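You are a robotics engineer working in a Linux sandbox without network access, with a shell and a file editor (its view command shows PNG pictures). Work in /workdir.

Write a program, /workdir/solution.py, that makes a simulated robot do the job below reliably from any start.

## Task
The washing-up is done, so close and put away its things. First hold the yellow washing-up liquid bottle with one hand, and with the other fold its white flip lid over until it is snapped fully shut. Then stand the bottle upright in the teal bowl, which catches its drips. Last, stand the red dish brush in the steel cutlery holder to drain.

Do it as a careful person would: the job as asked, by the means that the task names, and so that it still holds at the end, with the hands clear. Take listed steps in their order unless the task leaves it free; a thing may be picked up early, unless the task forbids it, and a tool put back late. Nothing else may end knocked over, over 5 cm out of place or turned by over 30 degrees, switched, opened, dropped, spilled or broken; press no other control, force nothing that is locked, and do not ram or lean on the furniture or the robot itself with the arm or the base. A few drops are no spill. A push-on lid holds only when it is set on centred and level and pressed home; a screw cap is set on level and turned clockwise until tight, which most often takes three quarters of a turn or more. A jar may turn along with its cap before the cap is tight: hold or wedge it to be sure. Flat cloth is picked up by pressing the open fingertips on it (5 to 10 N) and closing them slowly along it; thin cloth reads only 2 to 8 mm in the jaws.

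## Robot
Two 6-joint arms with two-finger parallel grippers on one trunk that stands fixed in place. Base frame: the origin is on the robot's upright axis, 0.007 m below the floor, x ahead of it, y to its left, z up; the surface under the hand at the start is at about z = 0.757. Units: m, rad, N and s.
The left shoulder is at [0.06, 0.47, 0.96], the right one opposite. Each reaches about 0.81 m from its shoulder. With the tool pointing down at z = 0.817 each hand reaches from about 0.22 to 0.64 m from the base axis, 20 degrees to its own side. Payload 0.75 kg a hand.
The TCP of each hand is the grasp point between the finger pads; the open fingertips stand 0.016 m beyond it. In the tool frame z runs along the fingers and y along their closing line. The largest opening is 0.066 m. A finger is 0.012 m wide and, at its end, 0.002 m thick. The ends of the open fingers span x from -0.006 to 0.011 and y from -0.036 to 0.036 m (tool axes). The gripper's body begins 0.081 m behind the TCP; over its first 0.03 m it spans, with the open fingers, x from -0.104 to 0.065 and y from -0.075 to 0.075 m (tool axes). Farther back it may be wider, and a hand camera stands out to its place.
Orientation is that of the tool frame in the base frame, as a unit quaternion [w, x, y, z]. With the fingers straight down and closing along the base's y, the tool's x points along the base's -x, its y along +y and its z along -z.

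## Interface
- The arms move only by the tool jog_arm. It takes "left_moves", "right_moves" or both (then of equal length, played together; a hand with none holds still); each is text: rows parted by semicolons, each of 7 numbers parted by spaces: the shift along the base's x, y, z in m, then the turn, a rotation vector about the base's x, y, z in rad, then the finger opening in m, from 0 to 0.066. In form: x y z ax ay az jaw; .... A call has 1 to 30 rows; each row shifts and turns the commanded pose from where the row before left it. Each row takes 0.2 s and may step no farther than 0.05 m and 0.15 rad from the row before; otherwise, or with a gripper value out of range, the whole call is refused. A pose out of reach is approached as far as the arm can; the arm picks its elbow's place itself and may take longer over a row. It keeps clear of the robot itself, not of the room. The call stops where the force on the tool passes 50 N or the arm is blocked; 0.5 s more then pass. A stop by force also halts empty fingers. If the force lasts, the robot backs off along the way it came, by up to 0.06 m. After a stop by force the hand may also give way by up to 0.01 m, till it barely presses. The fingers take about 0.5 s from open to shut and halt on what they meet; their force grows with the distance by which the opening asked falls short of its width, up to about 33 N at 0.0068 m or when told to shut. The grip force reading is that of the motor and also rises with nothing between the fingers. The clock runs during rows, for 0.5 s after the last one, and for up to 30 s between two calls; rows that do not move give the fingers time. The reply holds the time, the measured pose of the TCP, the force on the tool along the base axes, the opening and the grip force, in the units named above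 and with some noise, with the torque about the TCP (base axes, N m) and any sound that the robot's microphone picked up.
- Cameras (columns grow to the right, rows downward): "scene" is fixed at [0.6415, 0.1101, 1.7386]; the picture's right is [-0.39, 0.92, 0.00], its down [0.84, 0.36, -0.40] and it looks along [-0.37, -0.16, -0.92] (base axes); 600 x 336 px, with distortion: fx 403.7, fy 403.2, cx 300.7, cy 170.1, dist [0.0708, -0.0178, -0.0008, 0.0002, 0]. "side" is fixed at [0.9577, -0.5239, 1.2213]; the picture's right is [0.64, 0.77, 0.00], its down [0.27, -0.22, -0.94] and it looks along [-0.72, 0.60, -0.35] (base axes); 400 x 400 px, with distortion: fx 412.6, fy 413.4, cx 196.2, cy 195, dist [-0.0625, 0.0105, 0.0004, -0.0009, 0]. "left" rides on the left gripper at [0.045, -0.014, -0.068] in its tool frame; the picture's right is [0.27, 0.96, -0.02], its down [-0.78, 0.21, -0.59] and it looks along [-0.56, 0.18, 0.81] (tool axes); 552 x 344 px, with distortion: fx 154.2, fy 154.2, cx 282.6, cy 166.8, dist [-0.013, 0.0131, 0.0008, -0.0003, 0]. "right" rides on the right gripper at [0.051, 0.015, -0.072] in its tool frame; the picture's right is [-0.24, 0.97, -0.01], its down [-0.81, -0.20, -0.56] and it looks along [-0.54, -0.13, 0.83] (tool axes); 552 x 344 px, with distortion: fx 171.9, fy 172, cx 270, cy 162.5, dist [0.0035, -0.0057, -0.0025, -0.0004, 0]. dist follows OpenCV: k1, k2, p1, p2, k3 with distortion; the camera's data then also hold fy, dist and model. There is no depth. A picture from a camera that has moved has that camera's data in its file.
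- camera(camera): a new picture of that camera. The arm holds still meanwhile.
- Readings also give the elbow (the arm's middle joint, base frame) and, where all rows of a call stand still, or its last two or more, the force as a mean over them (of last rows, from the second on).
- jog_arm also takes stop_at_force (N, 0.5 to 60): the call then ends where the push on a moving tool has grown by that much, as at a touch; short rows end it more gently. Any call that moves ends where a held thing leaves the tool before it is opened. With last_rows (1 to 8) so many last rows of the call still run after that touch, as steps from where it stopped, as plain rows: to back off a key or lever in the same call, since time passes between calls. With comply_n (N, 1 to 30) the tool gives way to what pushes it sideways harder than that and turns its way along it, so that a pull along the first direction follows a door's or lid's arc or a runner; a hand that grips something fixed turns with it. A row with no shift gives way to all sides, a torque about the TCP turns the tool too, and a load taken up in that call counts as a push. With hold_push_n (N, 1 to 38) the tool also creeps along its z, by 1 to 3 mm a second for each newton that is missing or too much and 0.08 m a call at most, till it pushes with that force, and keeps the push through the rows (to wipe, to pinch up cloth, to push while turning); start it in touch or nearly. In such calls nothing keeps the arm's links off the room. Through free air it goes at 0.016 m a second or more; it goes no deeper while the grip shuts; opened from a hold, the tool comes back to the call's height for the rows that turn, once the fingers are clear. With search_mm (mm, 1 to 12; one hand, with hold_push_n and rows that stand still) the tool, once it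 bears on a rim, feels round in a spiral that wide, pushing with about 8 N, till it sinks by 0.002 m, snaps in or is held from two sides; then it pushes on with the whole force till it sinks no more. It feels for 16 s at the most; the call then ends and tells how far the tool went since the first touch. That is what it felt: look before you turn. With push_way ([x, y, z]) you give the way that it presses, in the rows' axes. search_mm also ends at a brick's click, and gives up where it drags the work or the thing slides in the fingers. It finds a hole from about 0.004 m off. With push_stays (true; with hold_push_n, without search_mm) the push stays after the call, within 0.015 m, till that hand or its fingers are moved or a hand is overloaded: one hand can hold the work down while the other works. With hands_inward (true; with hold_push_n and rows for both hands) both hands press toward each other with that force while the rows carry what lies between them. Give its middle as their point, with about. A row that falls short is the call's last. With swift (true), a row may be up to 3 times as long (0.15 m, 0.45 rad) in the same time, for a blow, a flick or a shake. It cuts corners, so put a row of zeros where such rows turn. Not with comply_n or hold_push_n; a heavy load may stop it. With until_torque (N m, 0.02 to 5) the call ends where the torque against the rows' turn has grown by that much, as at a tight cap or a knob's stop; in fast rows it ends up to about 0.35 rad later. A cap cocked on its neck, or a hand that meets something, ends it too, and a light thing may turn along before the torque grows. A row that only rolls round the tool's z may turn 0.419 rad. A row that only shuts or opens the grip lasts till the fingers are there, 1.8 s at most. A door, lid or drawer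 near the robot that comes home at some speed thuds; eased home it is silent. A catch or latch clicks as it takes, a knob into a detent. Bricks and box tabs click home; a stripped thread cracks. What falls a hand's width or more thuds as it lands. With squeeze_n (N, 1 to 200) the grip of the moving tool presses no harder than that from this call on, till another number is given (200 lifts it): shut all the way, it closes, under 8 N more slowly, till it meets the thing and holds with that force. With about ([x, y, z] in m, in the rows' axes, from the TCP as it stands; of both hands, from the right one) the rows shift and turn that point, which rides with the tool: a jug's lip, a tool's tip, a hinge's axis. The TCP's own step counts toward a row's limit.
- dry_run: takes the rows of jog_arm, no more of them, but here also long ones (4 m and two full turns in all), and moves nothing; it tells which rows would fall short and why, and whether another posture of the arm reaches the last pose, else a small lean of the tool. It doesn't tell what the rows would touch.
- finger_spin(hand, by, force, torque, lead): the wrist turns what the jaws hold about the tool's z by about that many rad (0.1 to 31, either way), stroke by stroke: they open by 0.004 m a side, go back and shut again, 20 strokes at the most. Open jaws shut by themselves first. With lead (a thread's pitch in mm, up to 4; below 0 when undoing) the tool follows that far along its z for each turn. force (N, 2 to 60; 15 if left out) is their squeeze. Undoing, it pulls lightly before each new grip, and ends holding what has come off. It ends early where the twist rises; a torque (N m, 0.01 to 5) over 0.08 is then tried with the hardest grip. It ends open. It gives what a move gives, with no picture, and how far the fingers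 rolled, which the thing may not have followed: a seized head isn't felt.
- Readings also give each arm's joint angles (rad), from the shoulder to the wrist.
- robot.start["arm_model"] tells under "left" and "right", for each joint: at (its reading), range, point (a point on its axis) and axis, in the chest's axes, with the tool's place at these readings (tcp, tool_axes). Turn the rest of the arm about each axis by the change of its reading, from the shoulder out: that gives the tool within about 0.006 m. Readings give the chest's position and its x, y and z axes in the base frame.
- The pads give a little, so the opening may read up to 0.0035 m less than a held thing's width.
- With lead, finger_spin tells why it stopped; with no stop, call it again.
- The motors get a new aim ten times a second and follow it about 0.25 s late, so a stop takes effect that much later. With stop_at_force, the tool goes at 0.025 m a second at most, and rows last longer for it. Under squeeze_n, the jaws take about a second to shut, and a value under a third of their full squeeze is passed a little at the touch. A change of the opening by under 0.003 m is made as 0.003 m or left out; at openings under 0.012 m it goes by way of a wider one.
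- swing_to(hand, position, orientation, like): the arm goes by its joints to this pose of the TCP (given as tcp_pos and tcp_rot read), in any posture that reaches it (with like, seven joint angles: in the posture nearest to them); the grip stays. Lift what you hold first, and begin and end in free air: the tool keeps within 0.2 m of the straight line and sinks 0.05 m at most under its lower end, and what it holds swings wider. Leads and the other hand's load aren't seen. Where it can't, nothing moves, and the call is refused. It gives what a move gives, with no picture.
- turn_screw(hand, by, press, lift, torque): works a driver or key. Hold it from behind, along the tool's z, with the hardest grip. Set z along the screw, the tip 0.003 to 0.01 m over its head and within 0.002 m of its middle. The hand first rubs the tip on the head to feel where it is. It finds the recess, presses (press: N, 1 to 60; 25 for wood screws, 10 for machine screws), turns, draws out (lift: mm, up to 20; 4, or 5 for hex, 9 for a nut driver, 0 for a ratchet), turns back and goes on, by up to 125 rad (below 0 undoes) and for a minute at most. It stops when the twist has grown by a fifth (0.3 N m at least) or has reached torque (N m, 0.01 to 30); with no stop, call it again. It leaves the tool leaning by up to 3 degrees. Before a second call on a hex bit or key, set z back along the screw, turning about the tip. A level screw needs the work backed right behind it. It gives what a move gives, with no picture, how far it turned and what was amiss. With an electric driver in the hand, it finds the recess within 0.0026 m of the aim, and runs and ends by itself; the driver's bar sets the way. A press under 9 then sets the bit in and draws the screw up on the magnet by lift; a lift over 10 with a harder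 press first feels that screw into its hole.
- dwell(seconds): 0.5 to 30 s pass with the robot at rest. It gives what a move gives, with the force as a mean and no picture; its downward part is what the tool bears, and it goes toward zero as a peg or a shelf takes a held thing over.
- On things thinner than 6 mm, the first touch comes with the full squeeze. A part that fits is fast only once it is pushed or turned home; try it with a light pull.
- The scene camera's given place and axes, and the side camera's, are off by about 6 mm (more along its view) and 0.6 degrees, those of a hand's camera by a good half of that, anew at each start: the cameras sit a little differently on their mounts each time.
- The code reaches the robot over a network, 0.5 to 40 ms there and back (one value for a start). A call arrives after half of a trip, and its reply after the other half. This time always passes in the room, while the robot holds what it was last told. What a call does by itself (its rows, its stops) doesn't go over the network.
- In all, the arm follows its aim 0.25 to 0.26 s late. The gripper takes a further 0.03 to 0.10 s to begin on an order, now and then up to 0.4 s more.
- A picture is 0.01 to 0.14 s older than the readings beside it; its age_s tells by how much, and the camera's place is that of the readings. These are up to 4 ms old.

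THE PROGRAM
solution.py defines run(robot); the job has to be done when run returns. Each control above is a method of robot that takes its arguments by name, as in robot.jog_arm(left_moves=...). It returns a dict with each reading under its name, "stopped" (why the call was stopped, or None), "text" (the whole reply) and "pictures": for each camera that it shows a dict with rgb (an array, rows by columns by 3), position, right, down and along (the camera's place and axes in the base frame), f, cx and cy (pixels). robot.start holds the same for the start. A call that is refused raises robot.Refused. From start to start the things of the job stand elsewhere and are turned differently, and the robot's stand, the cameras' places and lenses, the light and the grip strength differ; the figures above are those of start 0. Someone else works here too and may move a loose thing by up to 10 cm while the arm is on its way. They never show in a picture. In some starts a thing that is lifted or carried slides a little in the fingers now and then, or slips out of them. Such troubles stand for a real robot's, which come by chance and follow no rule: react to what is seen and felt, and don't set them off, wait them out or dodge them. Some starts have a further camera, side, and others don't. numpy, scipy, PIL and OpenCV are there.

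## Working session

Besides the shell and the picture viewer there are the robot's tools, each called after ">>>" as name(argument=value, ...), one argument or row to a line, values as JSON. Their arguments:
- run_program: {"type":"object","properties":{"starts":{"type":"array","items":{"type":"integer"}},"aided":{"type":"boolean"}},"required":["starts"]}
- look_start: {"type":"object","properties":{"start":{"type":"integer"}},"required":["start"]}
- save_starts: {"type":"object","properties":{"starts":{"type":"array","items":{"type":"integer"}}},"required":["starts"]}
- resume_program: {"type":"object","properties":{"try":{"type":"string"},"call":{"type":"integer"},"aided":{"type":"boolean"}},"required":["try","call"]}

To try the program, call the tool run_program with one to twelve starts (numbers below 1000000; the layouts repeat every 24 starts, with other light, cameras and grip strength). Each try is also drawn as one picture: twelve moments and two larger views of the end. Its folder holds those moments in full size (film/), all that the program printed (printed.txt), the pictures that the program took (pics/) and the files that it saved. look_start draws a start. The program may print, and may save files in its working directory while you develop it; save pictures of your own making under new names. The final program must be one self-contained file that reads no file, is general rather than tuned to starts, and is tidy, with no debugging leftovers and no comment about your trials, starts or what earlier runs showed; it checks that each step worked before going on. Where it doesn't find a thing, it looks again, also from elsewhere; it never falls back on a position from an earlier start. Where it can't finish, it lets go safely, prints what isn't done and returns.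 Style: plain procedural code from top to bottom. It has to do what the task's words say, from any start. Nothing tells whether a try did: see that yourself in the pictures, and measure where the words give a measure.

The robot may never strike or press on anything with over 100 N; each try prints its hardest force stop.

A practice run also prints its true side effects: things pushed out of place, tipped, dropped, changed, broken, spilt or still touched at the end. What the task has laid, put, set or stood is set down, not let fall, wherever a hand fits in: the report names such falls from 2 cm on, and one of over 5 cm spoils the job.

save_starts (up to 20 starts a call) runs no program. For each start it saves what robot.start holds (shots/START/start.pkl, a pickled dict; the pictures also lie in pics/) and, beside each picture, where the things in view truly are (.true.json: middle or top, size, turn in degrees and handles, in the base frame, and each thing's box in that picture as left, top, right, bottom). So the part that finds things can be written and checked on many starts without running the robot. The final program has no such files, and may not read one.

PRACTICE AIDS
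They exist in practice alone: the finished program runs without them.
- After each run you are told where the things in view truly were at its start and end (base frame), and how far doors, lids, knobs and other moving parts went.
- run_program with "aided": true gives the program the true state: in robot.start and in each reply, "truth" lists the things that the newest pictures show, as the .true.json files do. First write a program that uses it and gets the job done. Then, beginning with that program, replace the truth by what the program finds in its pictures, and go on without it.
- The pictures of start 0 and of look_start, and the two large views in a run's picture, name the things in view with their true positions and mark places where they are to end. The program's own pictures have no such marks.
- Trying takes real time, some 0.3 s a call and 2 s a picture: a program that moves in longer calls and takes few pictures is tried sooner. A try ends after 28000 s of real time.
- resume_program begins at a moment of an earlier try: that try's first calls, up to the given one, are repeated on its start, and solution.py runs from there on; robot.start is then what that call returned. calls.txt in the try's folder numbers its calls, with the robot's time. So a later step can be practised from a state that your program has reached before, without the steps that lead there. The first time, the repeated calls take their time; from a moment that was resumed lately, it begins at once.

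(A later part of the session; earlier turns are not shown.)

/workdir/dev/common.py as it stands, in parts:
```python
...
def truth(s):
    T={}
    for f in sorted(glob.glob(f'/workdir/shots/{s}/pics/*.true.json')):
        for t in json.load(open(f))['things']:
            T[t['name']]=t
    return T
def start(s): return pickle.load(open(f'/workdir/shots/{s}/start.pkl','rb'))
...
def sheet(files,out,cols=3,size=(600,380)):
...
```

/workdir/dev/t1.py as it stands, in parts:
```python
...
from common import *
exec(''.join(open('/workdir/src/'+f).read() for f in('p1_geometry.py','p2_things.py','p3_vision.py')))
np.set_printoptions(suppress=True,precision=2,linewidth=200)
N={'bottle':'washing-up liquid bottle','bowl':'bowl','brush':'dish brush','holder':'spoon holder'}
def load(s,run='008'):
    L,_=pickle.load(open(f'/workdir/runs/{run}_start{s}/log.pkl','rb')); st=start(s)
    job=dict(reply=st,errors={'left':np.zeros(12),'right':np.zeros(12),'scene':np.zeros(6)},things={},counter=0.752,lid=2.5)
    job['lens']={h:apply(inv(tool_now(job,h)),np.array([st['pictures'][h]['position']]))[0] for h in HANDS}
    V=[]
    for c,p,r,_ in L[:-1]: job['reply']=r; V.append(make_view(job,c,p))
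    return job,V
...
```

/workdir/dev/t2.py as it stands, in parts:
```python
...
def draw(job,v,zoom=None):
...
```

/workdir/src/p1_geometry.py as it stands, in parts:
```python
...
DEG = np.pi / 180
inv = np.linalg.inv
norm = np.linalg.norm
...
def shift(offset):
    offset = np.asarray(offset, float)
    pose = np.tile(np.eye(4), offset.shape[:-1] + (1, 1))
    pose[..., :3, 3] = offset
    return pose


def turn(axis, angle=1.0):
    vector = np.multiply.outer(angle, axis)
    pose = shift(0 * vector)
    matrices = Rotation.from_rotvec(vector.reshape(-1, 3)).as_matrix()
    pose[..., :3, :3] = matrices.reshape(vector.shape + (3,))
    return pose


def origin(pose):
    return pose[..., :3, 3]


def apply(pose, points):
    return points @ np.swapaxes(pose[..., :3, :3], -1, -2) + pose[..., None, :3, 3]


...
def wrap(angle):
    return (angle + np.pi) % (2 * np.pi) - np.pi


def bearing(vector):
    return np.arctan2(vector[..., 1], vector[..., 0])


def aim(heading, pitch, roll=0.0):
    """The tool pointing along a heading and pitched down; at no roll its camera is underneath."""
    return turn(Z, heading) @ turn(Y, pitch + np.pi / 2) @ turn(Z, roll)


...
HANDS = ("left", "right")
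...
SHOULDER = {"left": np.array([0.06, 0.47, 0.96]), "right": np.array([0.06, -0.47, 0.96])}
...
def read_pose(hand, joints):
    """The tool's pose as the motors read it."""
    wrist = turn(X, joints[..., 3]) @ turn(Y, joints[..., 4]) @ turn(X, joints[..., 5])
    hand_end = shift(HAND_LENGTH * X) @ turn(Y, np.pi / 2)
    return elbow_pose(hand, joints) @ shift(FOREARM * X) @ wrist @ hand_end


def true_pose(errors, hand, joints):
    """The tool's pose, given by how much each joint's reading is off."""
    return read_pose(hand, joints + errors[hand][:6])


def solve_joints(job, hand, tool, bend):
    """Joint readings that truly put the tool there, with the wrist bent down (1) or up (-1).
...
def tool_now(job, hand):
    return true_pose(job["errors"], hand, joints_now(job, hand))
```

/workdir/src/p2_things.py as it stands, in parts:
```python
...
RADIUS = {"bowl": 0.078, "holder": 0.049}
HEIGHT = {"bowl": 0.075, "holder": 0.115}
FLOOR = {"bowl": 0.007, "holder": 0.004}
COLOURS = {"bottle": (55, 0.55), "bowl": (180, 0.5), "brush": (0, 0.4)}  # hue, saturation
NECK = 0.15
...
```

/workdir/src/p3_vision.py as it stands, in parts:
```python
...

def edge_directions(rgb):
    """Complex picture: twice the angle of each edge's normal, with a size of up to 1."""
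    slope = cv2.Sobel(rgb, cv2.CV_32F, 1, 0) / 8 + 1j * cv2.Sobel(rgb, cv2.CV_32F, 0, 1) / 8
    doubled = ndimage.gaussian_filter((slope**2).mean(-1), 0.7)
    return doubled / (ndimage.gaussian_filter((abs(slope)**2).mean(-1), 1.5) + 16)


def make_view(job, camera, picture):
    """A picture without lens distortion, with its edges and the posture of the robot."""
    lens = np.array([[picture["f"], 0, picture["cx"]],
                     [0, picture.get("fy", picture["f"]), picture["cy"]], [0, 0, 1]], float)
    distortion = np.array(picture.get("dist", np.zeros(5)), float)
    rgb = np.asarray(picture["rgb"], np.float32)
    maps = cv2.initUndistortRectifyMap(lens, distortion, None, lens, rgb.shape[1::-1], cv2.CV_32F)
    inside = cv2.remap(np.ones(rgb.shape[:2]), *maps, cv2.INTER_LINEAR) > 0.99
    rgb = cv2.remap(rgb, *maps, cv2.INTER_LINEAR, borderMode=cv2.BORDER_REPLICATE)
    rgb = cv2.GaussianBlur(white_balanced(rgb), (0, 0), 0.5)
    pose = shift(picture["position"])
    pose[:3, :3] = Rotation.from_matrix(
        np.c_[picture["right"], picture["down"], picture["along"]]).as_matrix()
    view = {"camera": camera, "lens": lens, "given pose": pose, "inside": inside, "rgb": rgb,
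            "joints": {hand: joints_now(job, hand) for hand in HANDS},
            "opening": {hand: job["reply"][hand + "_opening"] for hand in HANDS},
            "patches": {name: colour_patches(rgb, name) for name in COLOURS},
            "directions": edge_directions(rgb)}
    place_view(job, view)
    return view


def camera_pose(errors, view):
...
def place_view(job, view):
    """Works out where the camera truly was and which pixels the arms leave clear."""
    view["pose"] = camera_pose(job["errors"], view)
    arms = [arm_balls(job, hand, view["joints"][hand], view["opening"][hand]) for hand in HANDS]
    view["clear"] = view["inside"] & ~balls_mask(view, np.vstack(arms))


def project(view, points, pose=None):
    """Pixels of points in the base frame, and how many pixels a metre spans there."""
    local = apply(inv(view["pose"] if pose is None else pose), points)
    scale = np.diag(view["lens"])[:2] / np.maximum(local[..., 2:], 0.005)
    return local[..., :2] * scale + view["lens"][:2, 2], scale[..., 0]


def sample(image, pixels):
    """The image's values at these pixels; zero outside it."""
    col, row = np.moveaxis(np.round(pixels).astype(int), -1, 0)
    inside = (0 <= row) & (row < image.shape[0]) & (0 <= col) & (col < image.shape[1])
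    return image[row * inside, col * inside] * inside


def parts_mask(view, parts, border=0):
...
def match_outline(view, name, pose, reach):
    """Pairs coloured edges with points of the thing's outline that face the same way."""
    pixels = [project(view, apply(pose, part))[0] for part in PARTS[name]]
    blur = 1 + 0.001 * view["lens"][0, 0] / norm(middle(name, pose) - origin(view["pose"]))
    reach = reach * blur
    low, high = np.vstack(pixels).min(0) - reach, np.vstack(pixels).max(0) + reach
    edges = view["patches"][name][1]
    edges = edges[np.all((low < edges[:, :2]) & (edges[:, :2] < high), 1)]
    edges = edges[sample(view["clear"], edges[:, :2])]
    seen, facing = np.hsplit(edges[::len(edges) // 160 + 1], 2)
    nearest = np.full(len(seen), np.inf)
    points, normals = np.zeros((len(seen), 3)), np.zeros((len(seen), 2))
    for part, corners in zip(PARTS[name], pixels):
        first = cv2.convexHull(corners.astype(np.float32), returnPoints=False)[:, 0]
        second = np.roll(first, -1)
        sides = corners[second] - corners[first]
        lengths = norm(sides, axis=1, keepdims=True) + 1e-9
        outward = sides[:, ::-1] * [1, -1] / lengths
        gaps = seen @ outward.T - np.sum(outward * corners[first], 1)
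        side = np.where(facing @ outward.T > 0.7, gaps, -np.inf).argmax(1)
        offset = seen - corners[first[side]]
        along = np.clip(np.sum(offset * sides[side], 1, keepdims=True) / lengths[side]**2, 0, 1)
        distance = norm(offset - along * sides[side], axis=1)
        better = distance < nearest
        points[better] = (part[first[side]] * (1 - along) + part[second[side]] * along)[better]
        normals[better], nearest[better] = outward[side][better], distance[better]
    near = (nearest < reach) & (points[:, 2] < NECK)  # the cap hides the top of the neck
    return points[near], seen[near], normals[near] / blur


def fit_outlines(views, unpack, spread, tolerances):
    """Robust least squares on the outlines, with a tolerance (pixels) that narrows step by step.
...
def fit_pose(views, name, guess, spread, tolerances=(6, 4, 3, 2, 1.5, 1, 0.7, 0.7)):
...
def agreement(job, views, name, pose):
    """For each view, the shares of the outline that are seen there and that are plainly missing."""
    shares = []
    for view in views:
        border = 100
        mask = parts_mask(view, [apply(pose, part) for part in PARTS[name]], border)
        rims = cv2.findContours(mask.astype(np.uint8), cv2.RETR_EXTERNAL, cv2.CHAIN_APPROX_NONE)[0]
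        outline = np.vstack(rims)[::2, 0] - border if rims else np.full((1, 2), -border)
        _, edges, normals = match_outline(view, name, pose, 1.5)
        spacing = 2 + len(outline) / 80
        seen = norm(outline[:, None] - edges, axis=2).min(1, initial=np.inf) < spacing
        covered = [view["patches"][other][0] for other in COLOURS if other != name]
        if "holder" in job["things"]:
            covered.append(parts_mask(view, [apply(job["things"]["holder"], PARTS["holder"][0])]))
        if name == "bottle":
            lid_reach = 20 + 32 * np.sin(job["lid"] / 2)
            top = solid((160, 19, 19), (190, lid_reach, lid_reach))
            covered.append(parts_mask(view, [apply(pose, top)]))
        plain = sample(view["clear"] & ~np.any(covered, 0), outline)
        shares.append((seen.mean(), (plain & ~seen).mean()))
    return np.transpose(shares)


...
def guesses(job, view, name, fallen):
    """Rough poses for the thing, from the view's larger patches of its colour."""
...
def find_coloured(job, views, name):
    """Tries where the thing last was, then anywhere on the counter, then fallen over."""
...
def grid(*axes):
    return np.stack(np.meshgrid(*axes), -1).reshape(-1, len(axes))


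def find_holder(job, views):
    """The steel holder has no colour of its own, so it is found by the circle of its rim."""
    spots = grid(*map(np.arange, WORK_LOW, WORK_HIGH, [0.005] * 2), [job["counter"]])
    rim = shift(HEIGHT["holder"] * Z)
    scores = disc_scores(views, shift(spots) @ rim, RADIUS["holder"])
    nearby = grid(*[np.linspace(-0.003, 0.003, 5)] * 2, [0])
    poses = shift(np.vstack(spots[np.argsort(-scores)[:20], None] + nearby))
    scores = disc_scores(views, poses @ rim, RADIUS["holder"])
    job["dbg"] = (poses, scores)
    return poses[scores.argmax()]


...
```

View /workdir/pics/a.png

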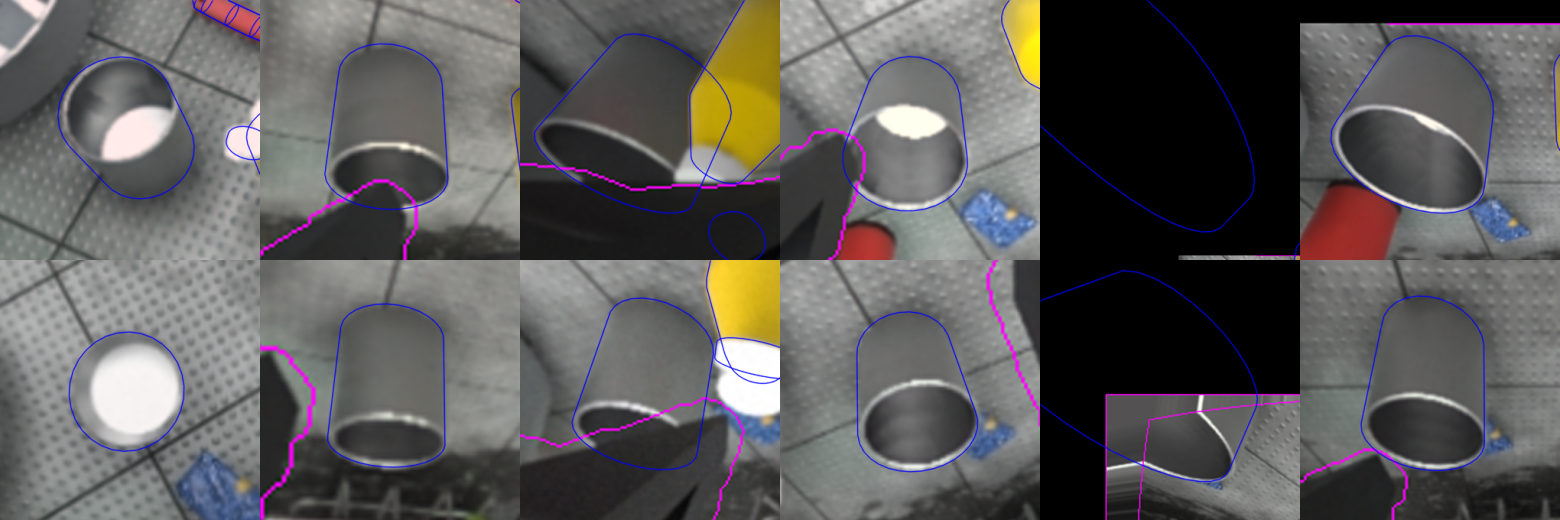

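```bash
cd /workdir/dev; cat > t4.py <<'E'
from t2 import *
ims=[]
for s,n in((5,'brush'),(11,'bottle')):
    job,V=load(s); t=truth(s)[N[n]]; v=V[0]
    for g in guesses(job,v,n,False):
        P=fit_pose([v],n,g,STANDING,(8,5,3,2,1)); print(s,origin(g),origin(P),t['centre'],agreement(job,[v],n,P).T)
        job['things'][n]=P; w=dict(v,rgb=v['rgb']*(0.5+0.7*v['patches'][n][0][...,None])); ims.append(draw(job,w,(t['centre'],0.17 if s==5 else 0.08)))
sheet(ims[:5],'../pics/a.png',5,(280,280))
E
python t4.py
```

```text
5 [ 0.3  -0.16  0.75] [ 0.3  -0.16  0.75] [0.317, -0.169, 0.772] [[0.98 0.02]]
5 [ 0.3  -0.16  0.75] [ 0.3  -0.16  0.75] [0.317, -0.169, 0.772] [[0.86 0.14]]
11 [0.46 0.04 0.75] [0.47 0.04 0.75] [0.447, 0.063, 0.838] [[0.27 0.  ]]
11 [0.46 0.04 0.75] [0.47 0.04 0.75] [0.447, 0.063, 0.838] [[0.28 0.  ]]
```

View /workdir/pics/a.png

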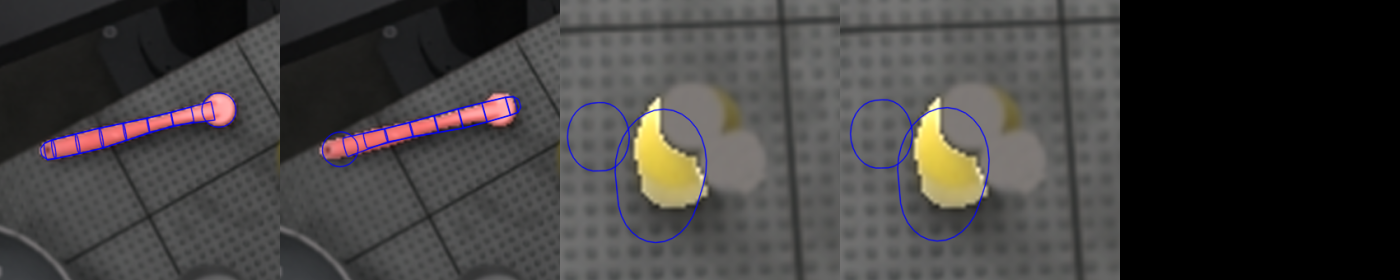

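```bash
cd /workdir/src; python - <<'E'
s=open('p3_vision.py').read()
a=s.index('        distance = norm(offset - along'); b=s.index('    return points[near]')
s=s[:a]+'''        offset = offset - along * sides[side]
        cost = np.sum(offset * outward[side], 1) + abs(np.sum(offset * (sides / lengths)[side], 1))
        better = cost < least
        points[better] = (part[first[side]] * (1 - along) + part[second[side]] * along)[better]
        normals[better], least[better] = outward[side][better], cost[better]
        distance[better] = norm(offset[better], axis=1)
    near = (distance < reach) & (points[:, 2] < NECK)  # the cap hides the top of the neck
'''+s[b:]
s=s.replace("    nearest = np.full(len(seen), np.inf)\n","    least, distance = np.full((2, len(seen)), np.inf)\n")
s=s.replace('''    edges = edges[sample(view["clear"], edges[:, :2])]
''','''    edges = edges[sample(view["clear"], edges[:, :2])]
    if name == "bottle":
        edges = edges[~sample(view["white"], edges[:, :2])]
''')
s=s.replace('''            "directions": edge_directions(rgb)}''','''            "white": white_patches(rgb), "directions": edge_directions(rgb)}''')
s=s.replace('def edge_directions','''def white_patches(rgb):
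    usual, brightest = np.percentile(rgb.min(-1), [60, 99.9])
    return ndimage.binary_dilation(rgb.min(-1) > 0.25 * usual + 0.75 * brightest, iterations=2)


def edge_directions''')
s=s.replace("covered.append(parts_mask(view, [apply(pose, top)]))","covered += [parts_mask(view, [apply(pose, top)]), view[\"white\"]]")
s=s.replace('@ rim, RADIUS["holder"])','@ rim, RADIUS["holder"] - 0.002)')
open('p3_vision.py','w').write(s)
E
sed -i 's/"bottle": (55, 0.55)/"bottle": (55, 0.5)/; s/"holder": 0.115}/"holder": 0.114}/' p2_things.py
cd ../dev; export OMP_NUM_THREADS=1; (python t1.py 0 1 4 5 6 8 > o1 2>&1 &  python t1.py 9 10 11 12 13 15 > o2 2>&1; wait); cat o1 o2 | cut -c1-100
cat > t5.py <<'E'
from t1 import *
for s in range(40):
    st=start(s);T=truth(s)
    job=dict(reply=st,errors={'left':np.zeros(12),'right':np.zeros(12),'scene':np.zeros(6)},things={},counter=0.752,lid=2.5)
    job['lens']={h:apply(inv(tool_now(job,h)),np.array([st['pictures'][h]['position']]))[0] for h in HANDS}
    v=make_view(job,'scene',st['pictures']['scene'])
    for n in COLOURS:
        P=find_coloured(job,[v],n); t=T[N[n]]; c=np.array(t.get('centre',t.get('top')))
        if P is None or norm(origin(P)[:2]-c[:2])>0.04 or (n=='brush' and abs(wrap(bearing(P[:3,0])-t['yaw']*DEG))>.2): print(s,n,None if P is None else (origin(P)-c)[:2],'clear' if sample(v['clear'],project(v,c[None])[0])[0] else 'hid',end='; ')
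E
python t5.py
```

```text
0 dz -2.3 [0 6 1] [-1  6] [0 4 0] [2 6] lid -5 holder 7.5/3.3 lid 8.1/2.9 q [0.93 0.95 0.93] t [1.2 
1 dz 0.7 [ 1  2 -1] [-1  2] [2 1 0] [2 2] lid 0 holder 11.9/4.0 lid 6.8/2.8 q [0.93 0.96 0.88] t [1.
4 dz 0.6 [-2 -2  4] [-2 -2] [-2 -1  0] [-1 -2] lid -0 holder 10.0/2.9 lid 6.7/2.8 q [0.9  0.95 0.96]
5 dz -1.0 [-4  5 -1] [-5  4] [-1  3  0] [1 6] lid 0 holder 7.6/3.3 lid 7.7/2.7 q [0.9  0.94 0.94] t 
6 dz -2.6 [-1  1 -2] [-2  0] [-1 -1  0] [1 0] lid 0 holder 7.7/3.4 lid 6.9/3.4 q [0.97 0.97 0.95] t 
8 dz -1.8 [-3  0  2] [-2  0] [-5  1  0] [-2 -1] lid -0 holder 10.9/3.3 lid 9.4/4.6 q [0.92 0.99 0.91
9 dz 0.6 [-4  2  3] [-4  3] [-4  2  0] [-5  4] lid 0 holder 9.2/3.4 lid 6.7/3.1 q [0.94 0.97 0.95] t
10 dz -2.5 [-3 -2  0] [ 0 -3] [-3 -1  0] [-2 -1] lid 0 holder 10.5/3.2 lid 7.7/3.7 q [0.92 0.95 0.94
11 dz -1.5 [10 -2 -3] [13 -1] [ 8  0 -1] [ 6 -1] lid -5 holder 9.7/3.2 lid 8.2/3.6 q [0.92 0.96 0.92
12 dz 0.5 [ 0 -2  1] [ 1 -4] [-1 -2  0] [ 0 -3] lid -1 holder 9.6/3.3 lid 5.2/2.6 q [0.94 0.95 0.93]
13 dz -0.6 [ 2  1 -3] [1 1] [4 2 0] [3 3] lid 0 holder 11.3/3.1 lid 5.2/3.5 q [0.89 0.87 0.97] t [1.
15 dz -0.2 [-1 -5  0] [ 0 -4] [ 0 -5  0] [-1 -5] lid 0 holder 9.6/3.6 lid 7.3/3.1 q [0.95 0.97 0.91]
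2 bottle None hid; 2 bowl None hid; 3 brush None clear; 8 brush [-0.02 -0.06] clear; 28 brush [0.01 0.04] clear; 30 brush None clear; 39 brush None clear; 
```

```bash
cd /workdir/dev; cat > t3.py <<'E'
from t1 import *
def med(W,P):
    g=[]
    for v in W:
        r=[]
        for n in COLOURS: p,e,nn=match_outline(v,n,P[n],4); r.append(np.sum(nn*(project(v,apply(P[n],p))[0]-e),1))
        g.append(np.median(abs(np.concatenate(r))))
    return np.array(g)
for s in map(int,sys.argv[1:]):
    _,V=load(s); job=pickle.load(open(f'job{s}.pkl','rb')); T=truth(s); z=T[N['bottle']]['foot_top_z'][0]
    P={n:shift(T[N[n]].get('centre',T[N[n]].get('top'))[:2]+[z])@turn(Z,T[N[n]]['yaw']*DEG) for n in COLOURS}
    for v in V: place_view(job,v)
    for h in HANDS:
        W=[v for v in V if v['camera']==h]; g0=med(W,job['things'])
        spread=np.r_[np.array([1,1,1,3,1.5,3])*DEG,[0.003]*3,[0.3*DEG]*3]; e0=job['errors'][h]*np.r_[0,0,0,1,0,1,[0]*6]
        x=e0+fit_outlines(W,lambda x:([camera_pose({h:x+e0},v) for v in W],P),spread,(10,6,4,3,2,1.5,1,1,.7,.7,.7))
        for v in W: v['pose']=camera_pose({h:x},v)
        o=[]
        for n,dz,pitch,b in(('bottle',.15,10,-1),('bottle',.19,50,1),('brush',.02,85,1)):
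            p=origin(job['things'][n])+dz*Z; q,_=solve_joints(job,h,shift(p)@aim(bearing(p-SHOULDER[h]),pitch*DEG),b)
            o.append(np.round(1000*(origin(true_pose({h:x},h,q))-origin(true_pose(job['errors'],h,q))-origin(P[n])+origin(job['things'][n]))).astype(int))
        print(s,h[0],g0.mean().round(2),med(W,P).mean().round(2),*o,(x[6:9]*1000).round(),(job['errors'][h][6:9]*1000).round())
E
export OMP_NUM_THREADS=1; python t3.py 11 0 5 9 13 15 8
```

```text
11 l 0.13 0.35 [11 -5 -6] [ 8 -5 -4] [ 2  0 -3] [ 5.  1. -9.] [-1.  1. -3.]
11 r 0.15 0.17 [-1  0  6] [0 0 5] [0 2 4] [-3. -3. -5.] [-0.  0. -4.]
0 l 0.13 0.18 [-2  2  2] [-2  2  2] [-2  1  1] [1. 2. 7.] [2. 2. 5.]
0 r 0.11 0.17 [ 0  2 -1] [ 0  2 -1] [ 0  1 -1] [ 0.  1. -4.] [ 1.  1. -3.]
5 l 0.11 0.29 [-6  2  2] [-4  2  2] [-2  1  1] [-2.  5.  3.] [0. 3. 1.]
5 r 0.12 0.18 [1 0 0] [0 0 0] [1 0 0] [ 1.  3. 11.] [ 1.  2. 12.]
9 l 0.15 0.2 [-3  3  0] [-2  3 -1] [-2  1 -2] [0. 3. 6.] [2. 1. 3.]
9 r 0.14 0.16 [-2  1  1] [-1  0  1] [-2  0  1] [ 1.  2. -6.] [-1. -0. -6.]
13 l 0.21 0.23 [ 1 -1  0] [ 0 -1  0] [1 1 0] [6. 1. 0.] [5. 1. 0.]
13 r 0.19 0.2 [ 2  0 -2] [ 1  0 -1] [ 2  0 -1] [0. 3. 1.] [2. 4. 3.]
15 l 0.12 0.17 [ 1 -3 -3] [ 1 -2 -3] [ 2 -2 -2] [6. 4. 1.] [5. 4. 4.]
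15 r 0.13 0.14 [ 1 -2 -4] [ 0 -2 -4] [ 0 -2 -3] [ 2. -4. -9.] [ 1. -4. -8.]
8 l 0.13 0.18 [-1  1 -1] [ 0  1 -1] [-2  1 -1] [ 1. -1.  1.] [ 2. -2.  0.]
8 r 0.15 0.22 [-2  0  2] [-1  0  2] [-2  2  1] [ 3. -1. -8.] [ 2. -2. -9.]
```

```bash
cd /workdir/dev; cat > t6.py <<'E'
from t1 import *
from scipy.optimize import least_squares
TIPS=np.array([[0.009,-0.034,0.016],[0.009,0.034,0.016]])
def fingertip_pixels(views,hand):
    view=views[0]; tool=read_pose(hand,view['joints'][hand])
    bright=np.max([v['rgb'].mean(-1) for v in views],0)
    tips,scale=project(view,apply(tool,TIPS),view['given pose']); roots=project(view,apply(tool,TIPS*[0,1.2,-1]),view['given pose'])[0]
    out=[]
    for tip,root,sc in zip(tips,roots,scale):
        px=tip+grid(*[np.arange(-0.018*sc,0.018*sc)]*2); vals=sample(bright,px); lo,hi=np.percentile(vals,[2,70])
        dark=np.round(px[vals<0.6*lo+0.4*hi]); out.append(dark[np.argmax(dark@(tip-root))])
    return np.array(out),tips,bright
D=[];ims=[]
for s in(0,1,4,5,6,8,9,10,11,12,13,15):
    _,V=load(s); job=pickle.load(open(f'job{s}.pkl','rb'))
    for h in HANDS:
        W=[v for v in V if v['camera']==h]; o,t,b=fingertip_pixels(W,h); v=W[0]
        D.append((s,h,dict(lens=v['lens']),o,inv(true_pose(job['errors'],h,v['joints'][h]))@camera_pose(job['errors'],v),inv(read_pose(h,v['joints'][h]))@v['given pose']))
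        if s in(0,5,11,13):
            for k in(0,1):
                im=cv2.resize(cv2.cvtColor(cv2.getRectSubPix(b.astype(np.float32),(49,49),tuple(map(float,o[k]))).clip(0,255).astype(np.uint8),8),None,fx=4,fy=4); cv2.circle(im,(98,98),3,(0,0,255),1); cv2.circle(im,tuple((98+4*(t[k]-o[k])).astype(int).tolist()),3,(255,0,0),1); ims.append(im)
sheet(ims,'../pics/a.png',8,(196,196))
for k in(5,4):
    def f(x):
        r=[]
        for d in D: u,sc=project(d[2],x*np.array([[1,-1,1],[1,1,1]]),d[k]); r.append(((u-d[3])/sc[:,None]*1000).ravel())
        return np.array(r)
    x=least_squares(lambda x:f(x).ravel(),TIPS[1],x_scale=.001).x; print(x*1000,f(x).std())
for d,r in zip(D,f(x)): print(d[0],d[1][0],r.round(1),end='; ')
E
python t6.py
```

```text
[ 7.66 34.79 18.95] 2.5820573986903756
[ 7.76 33.79 16.28] 0.9741588659483205
0 l [-0.1  0.4  0.6 -0.4]; 0 r [-0.2  0.2  0.4  0.3]; 1 l [ 0.5  1.   0.7 -0.2]; 1 r [ 0.7 -1.3 -1.4 -0.9]; 4 l [-1.1  1.2 -1.2 -0. ]; 4 r [ 1.3 -1.3  0.7 -0.4]; 5 l [-0.  -0.6  0.5 -1.6]; 5 r [ 0.7 -1.6 -0.3 -0.9]; 6 l [-2.   1.4 -0.9  1.3]; 6 r [-0.5 -0.4  0.2 -0. ]; 8 l [-0.3 -0.3  0.1 -0.8]; 8 r [-2.3  0.1 -2.1  0.9]; 9 l [-0.7  0.2 -1.   0.2]; 9 r [-0.5  0.4 -0.5  0.9]; 10 l [0.1 1.3 1.3 1. ]; 10 r [0.2 0.5 0.2 0.4]; 11 l [1.3 1.3 1.1 0.8]; 11 r [ 1.3 -0.3  0.7  0.5]; 12 l [-0.5 -1.3 -0.9 -1.7]; 12 r [-1.  -0.6 -1.6  0.4]; 13 l [-2.4  1.3 -1.   1.7]; 13 r [-0.  -1.5  0.4 -1.2]; 15 l [-1.  -0.3 -0.3 -0.5]; 15 r [-2.2 -0.  -1.9  0.3]; 
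```

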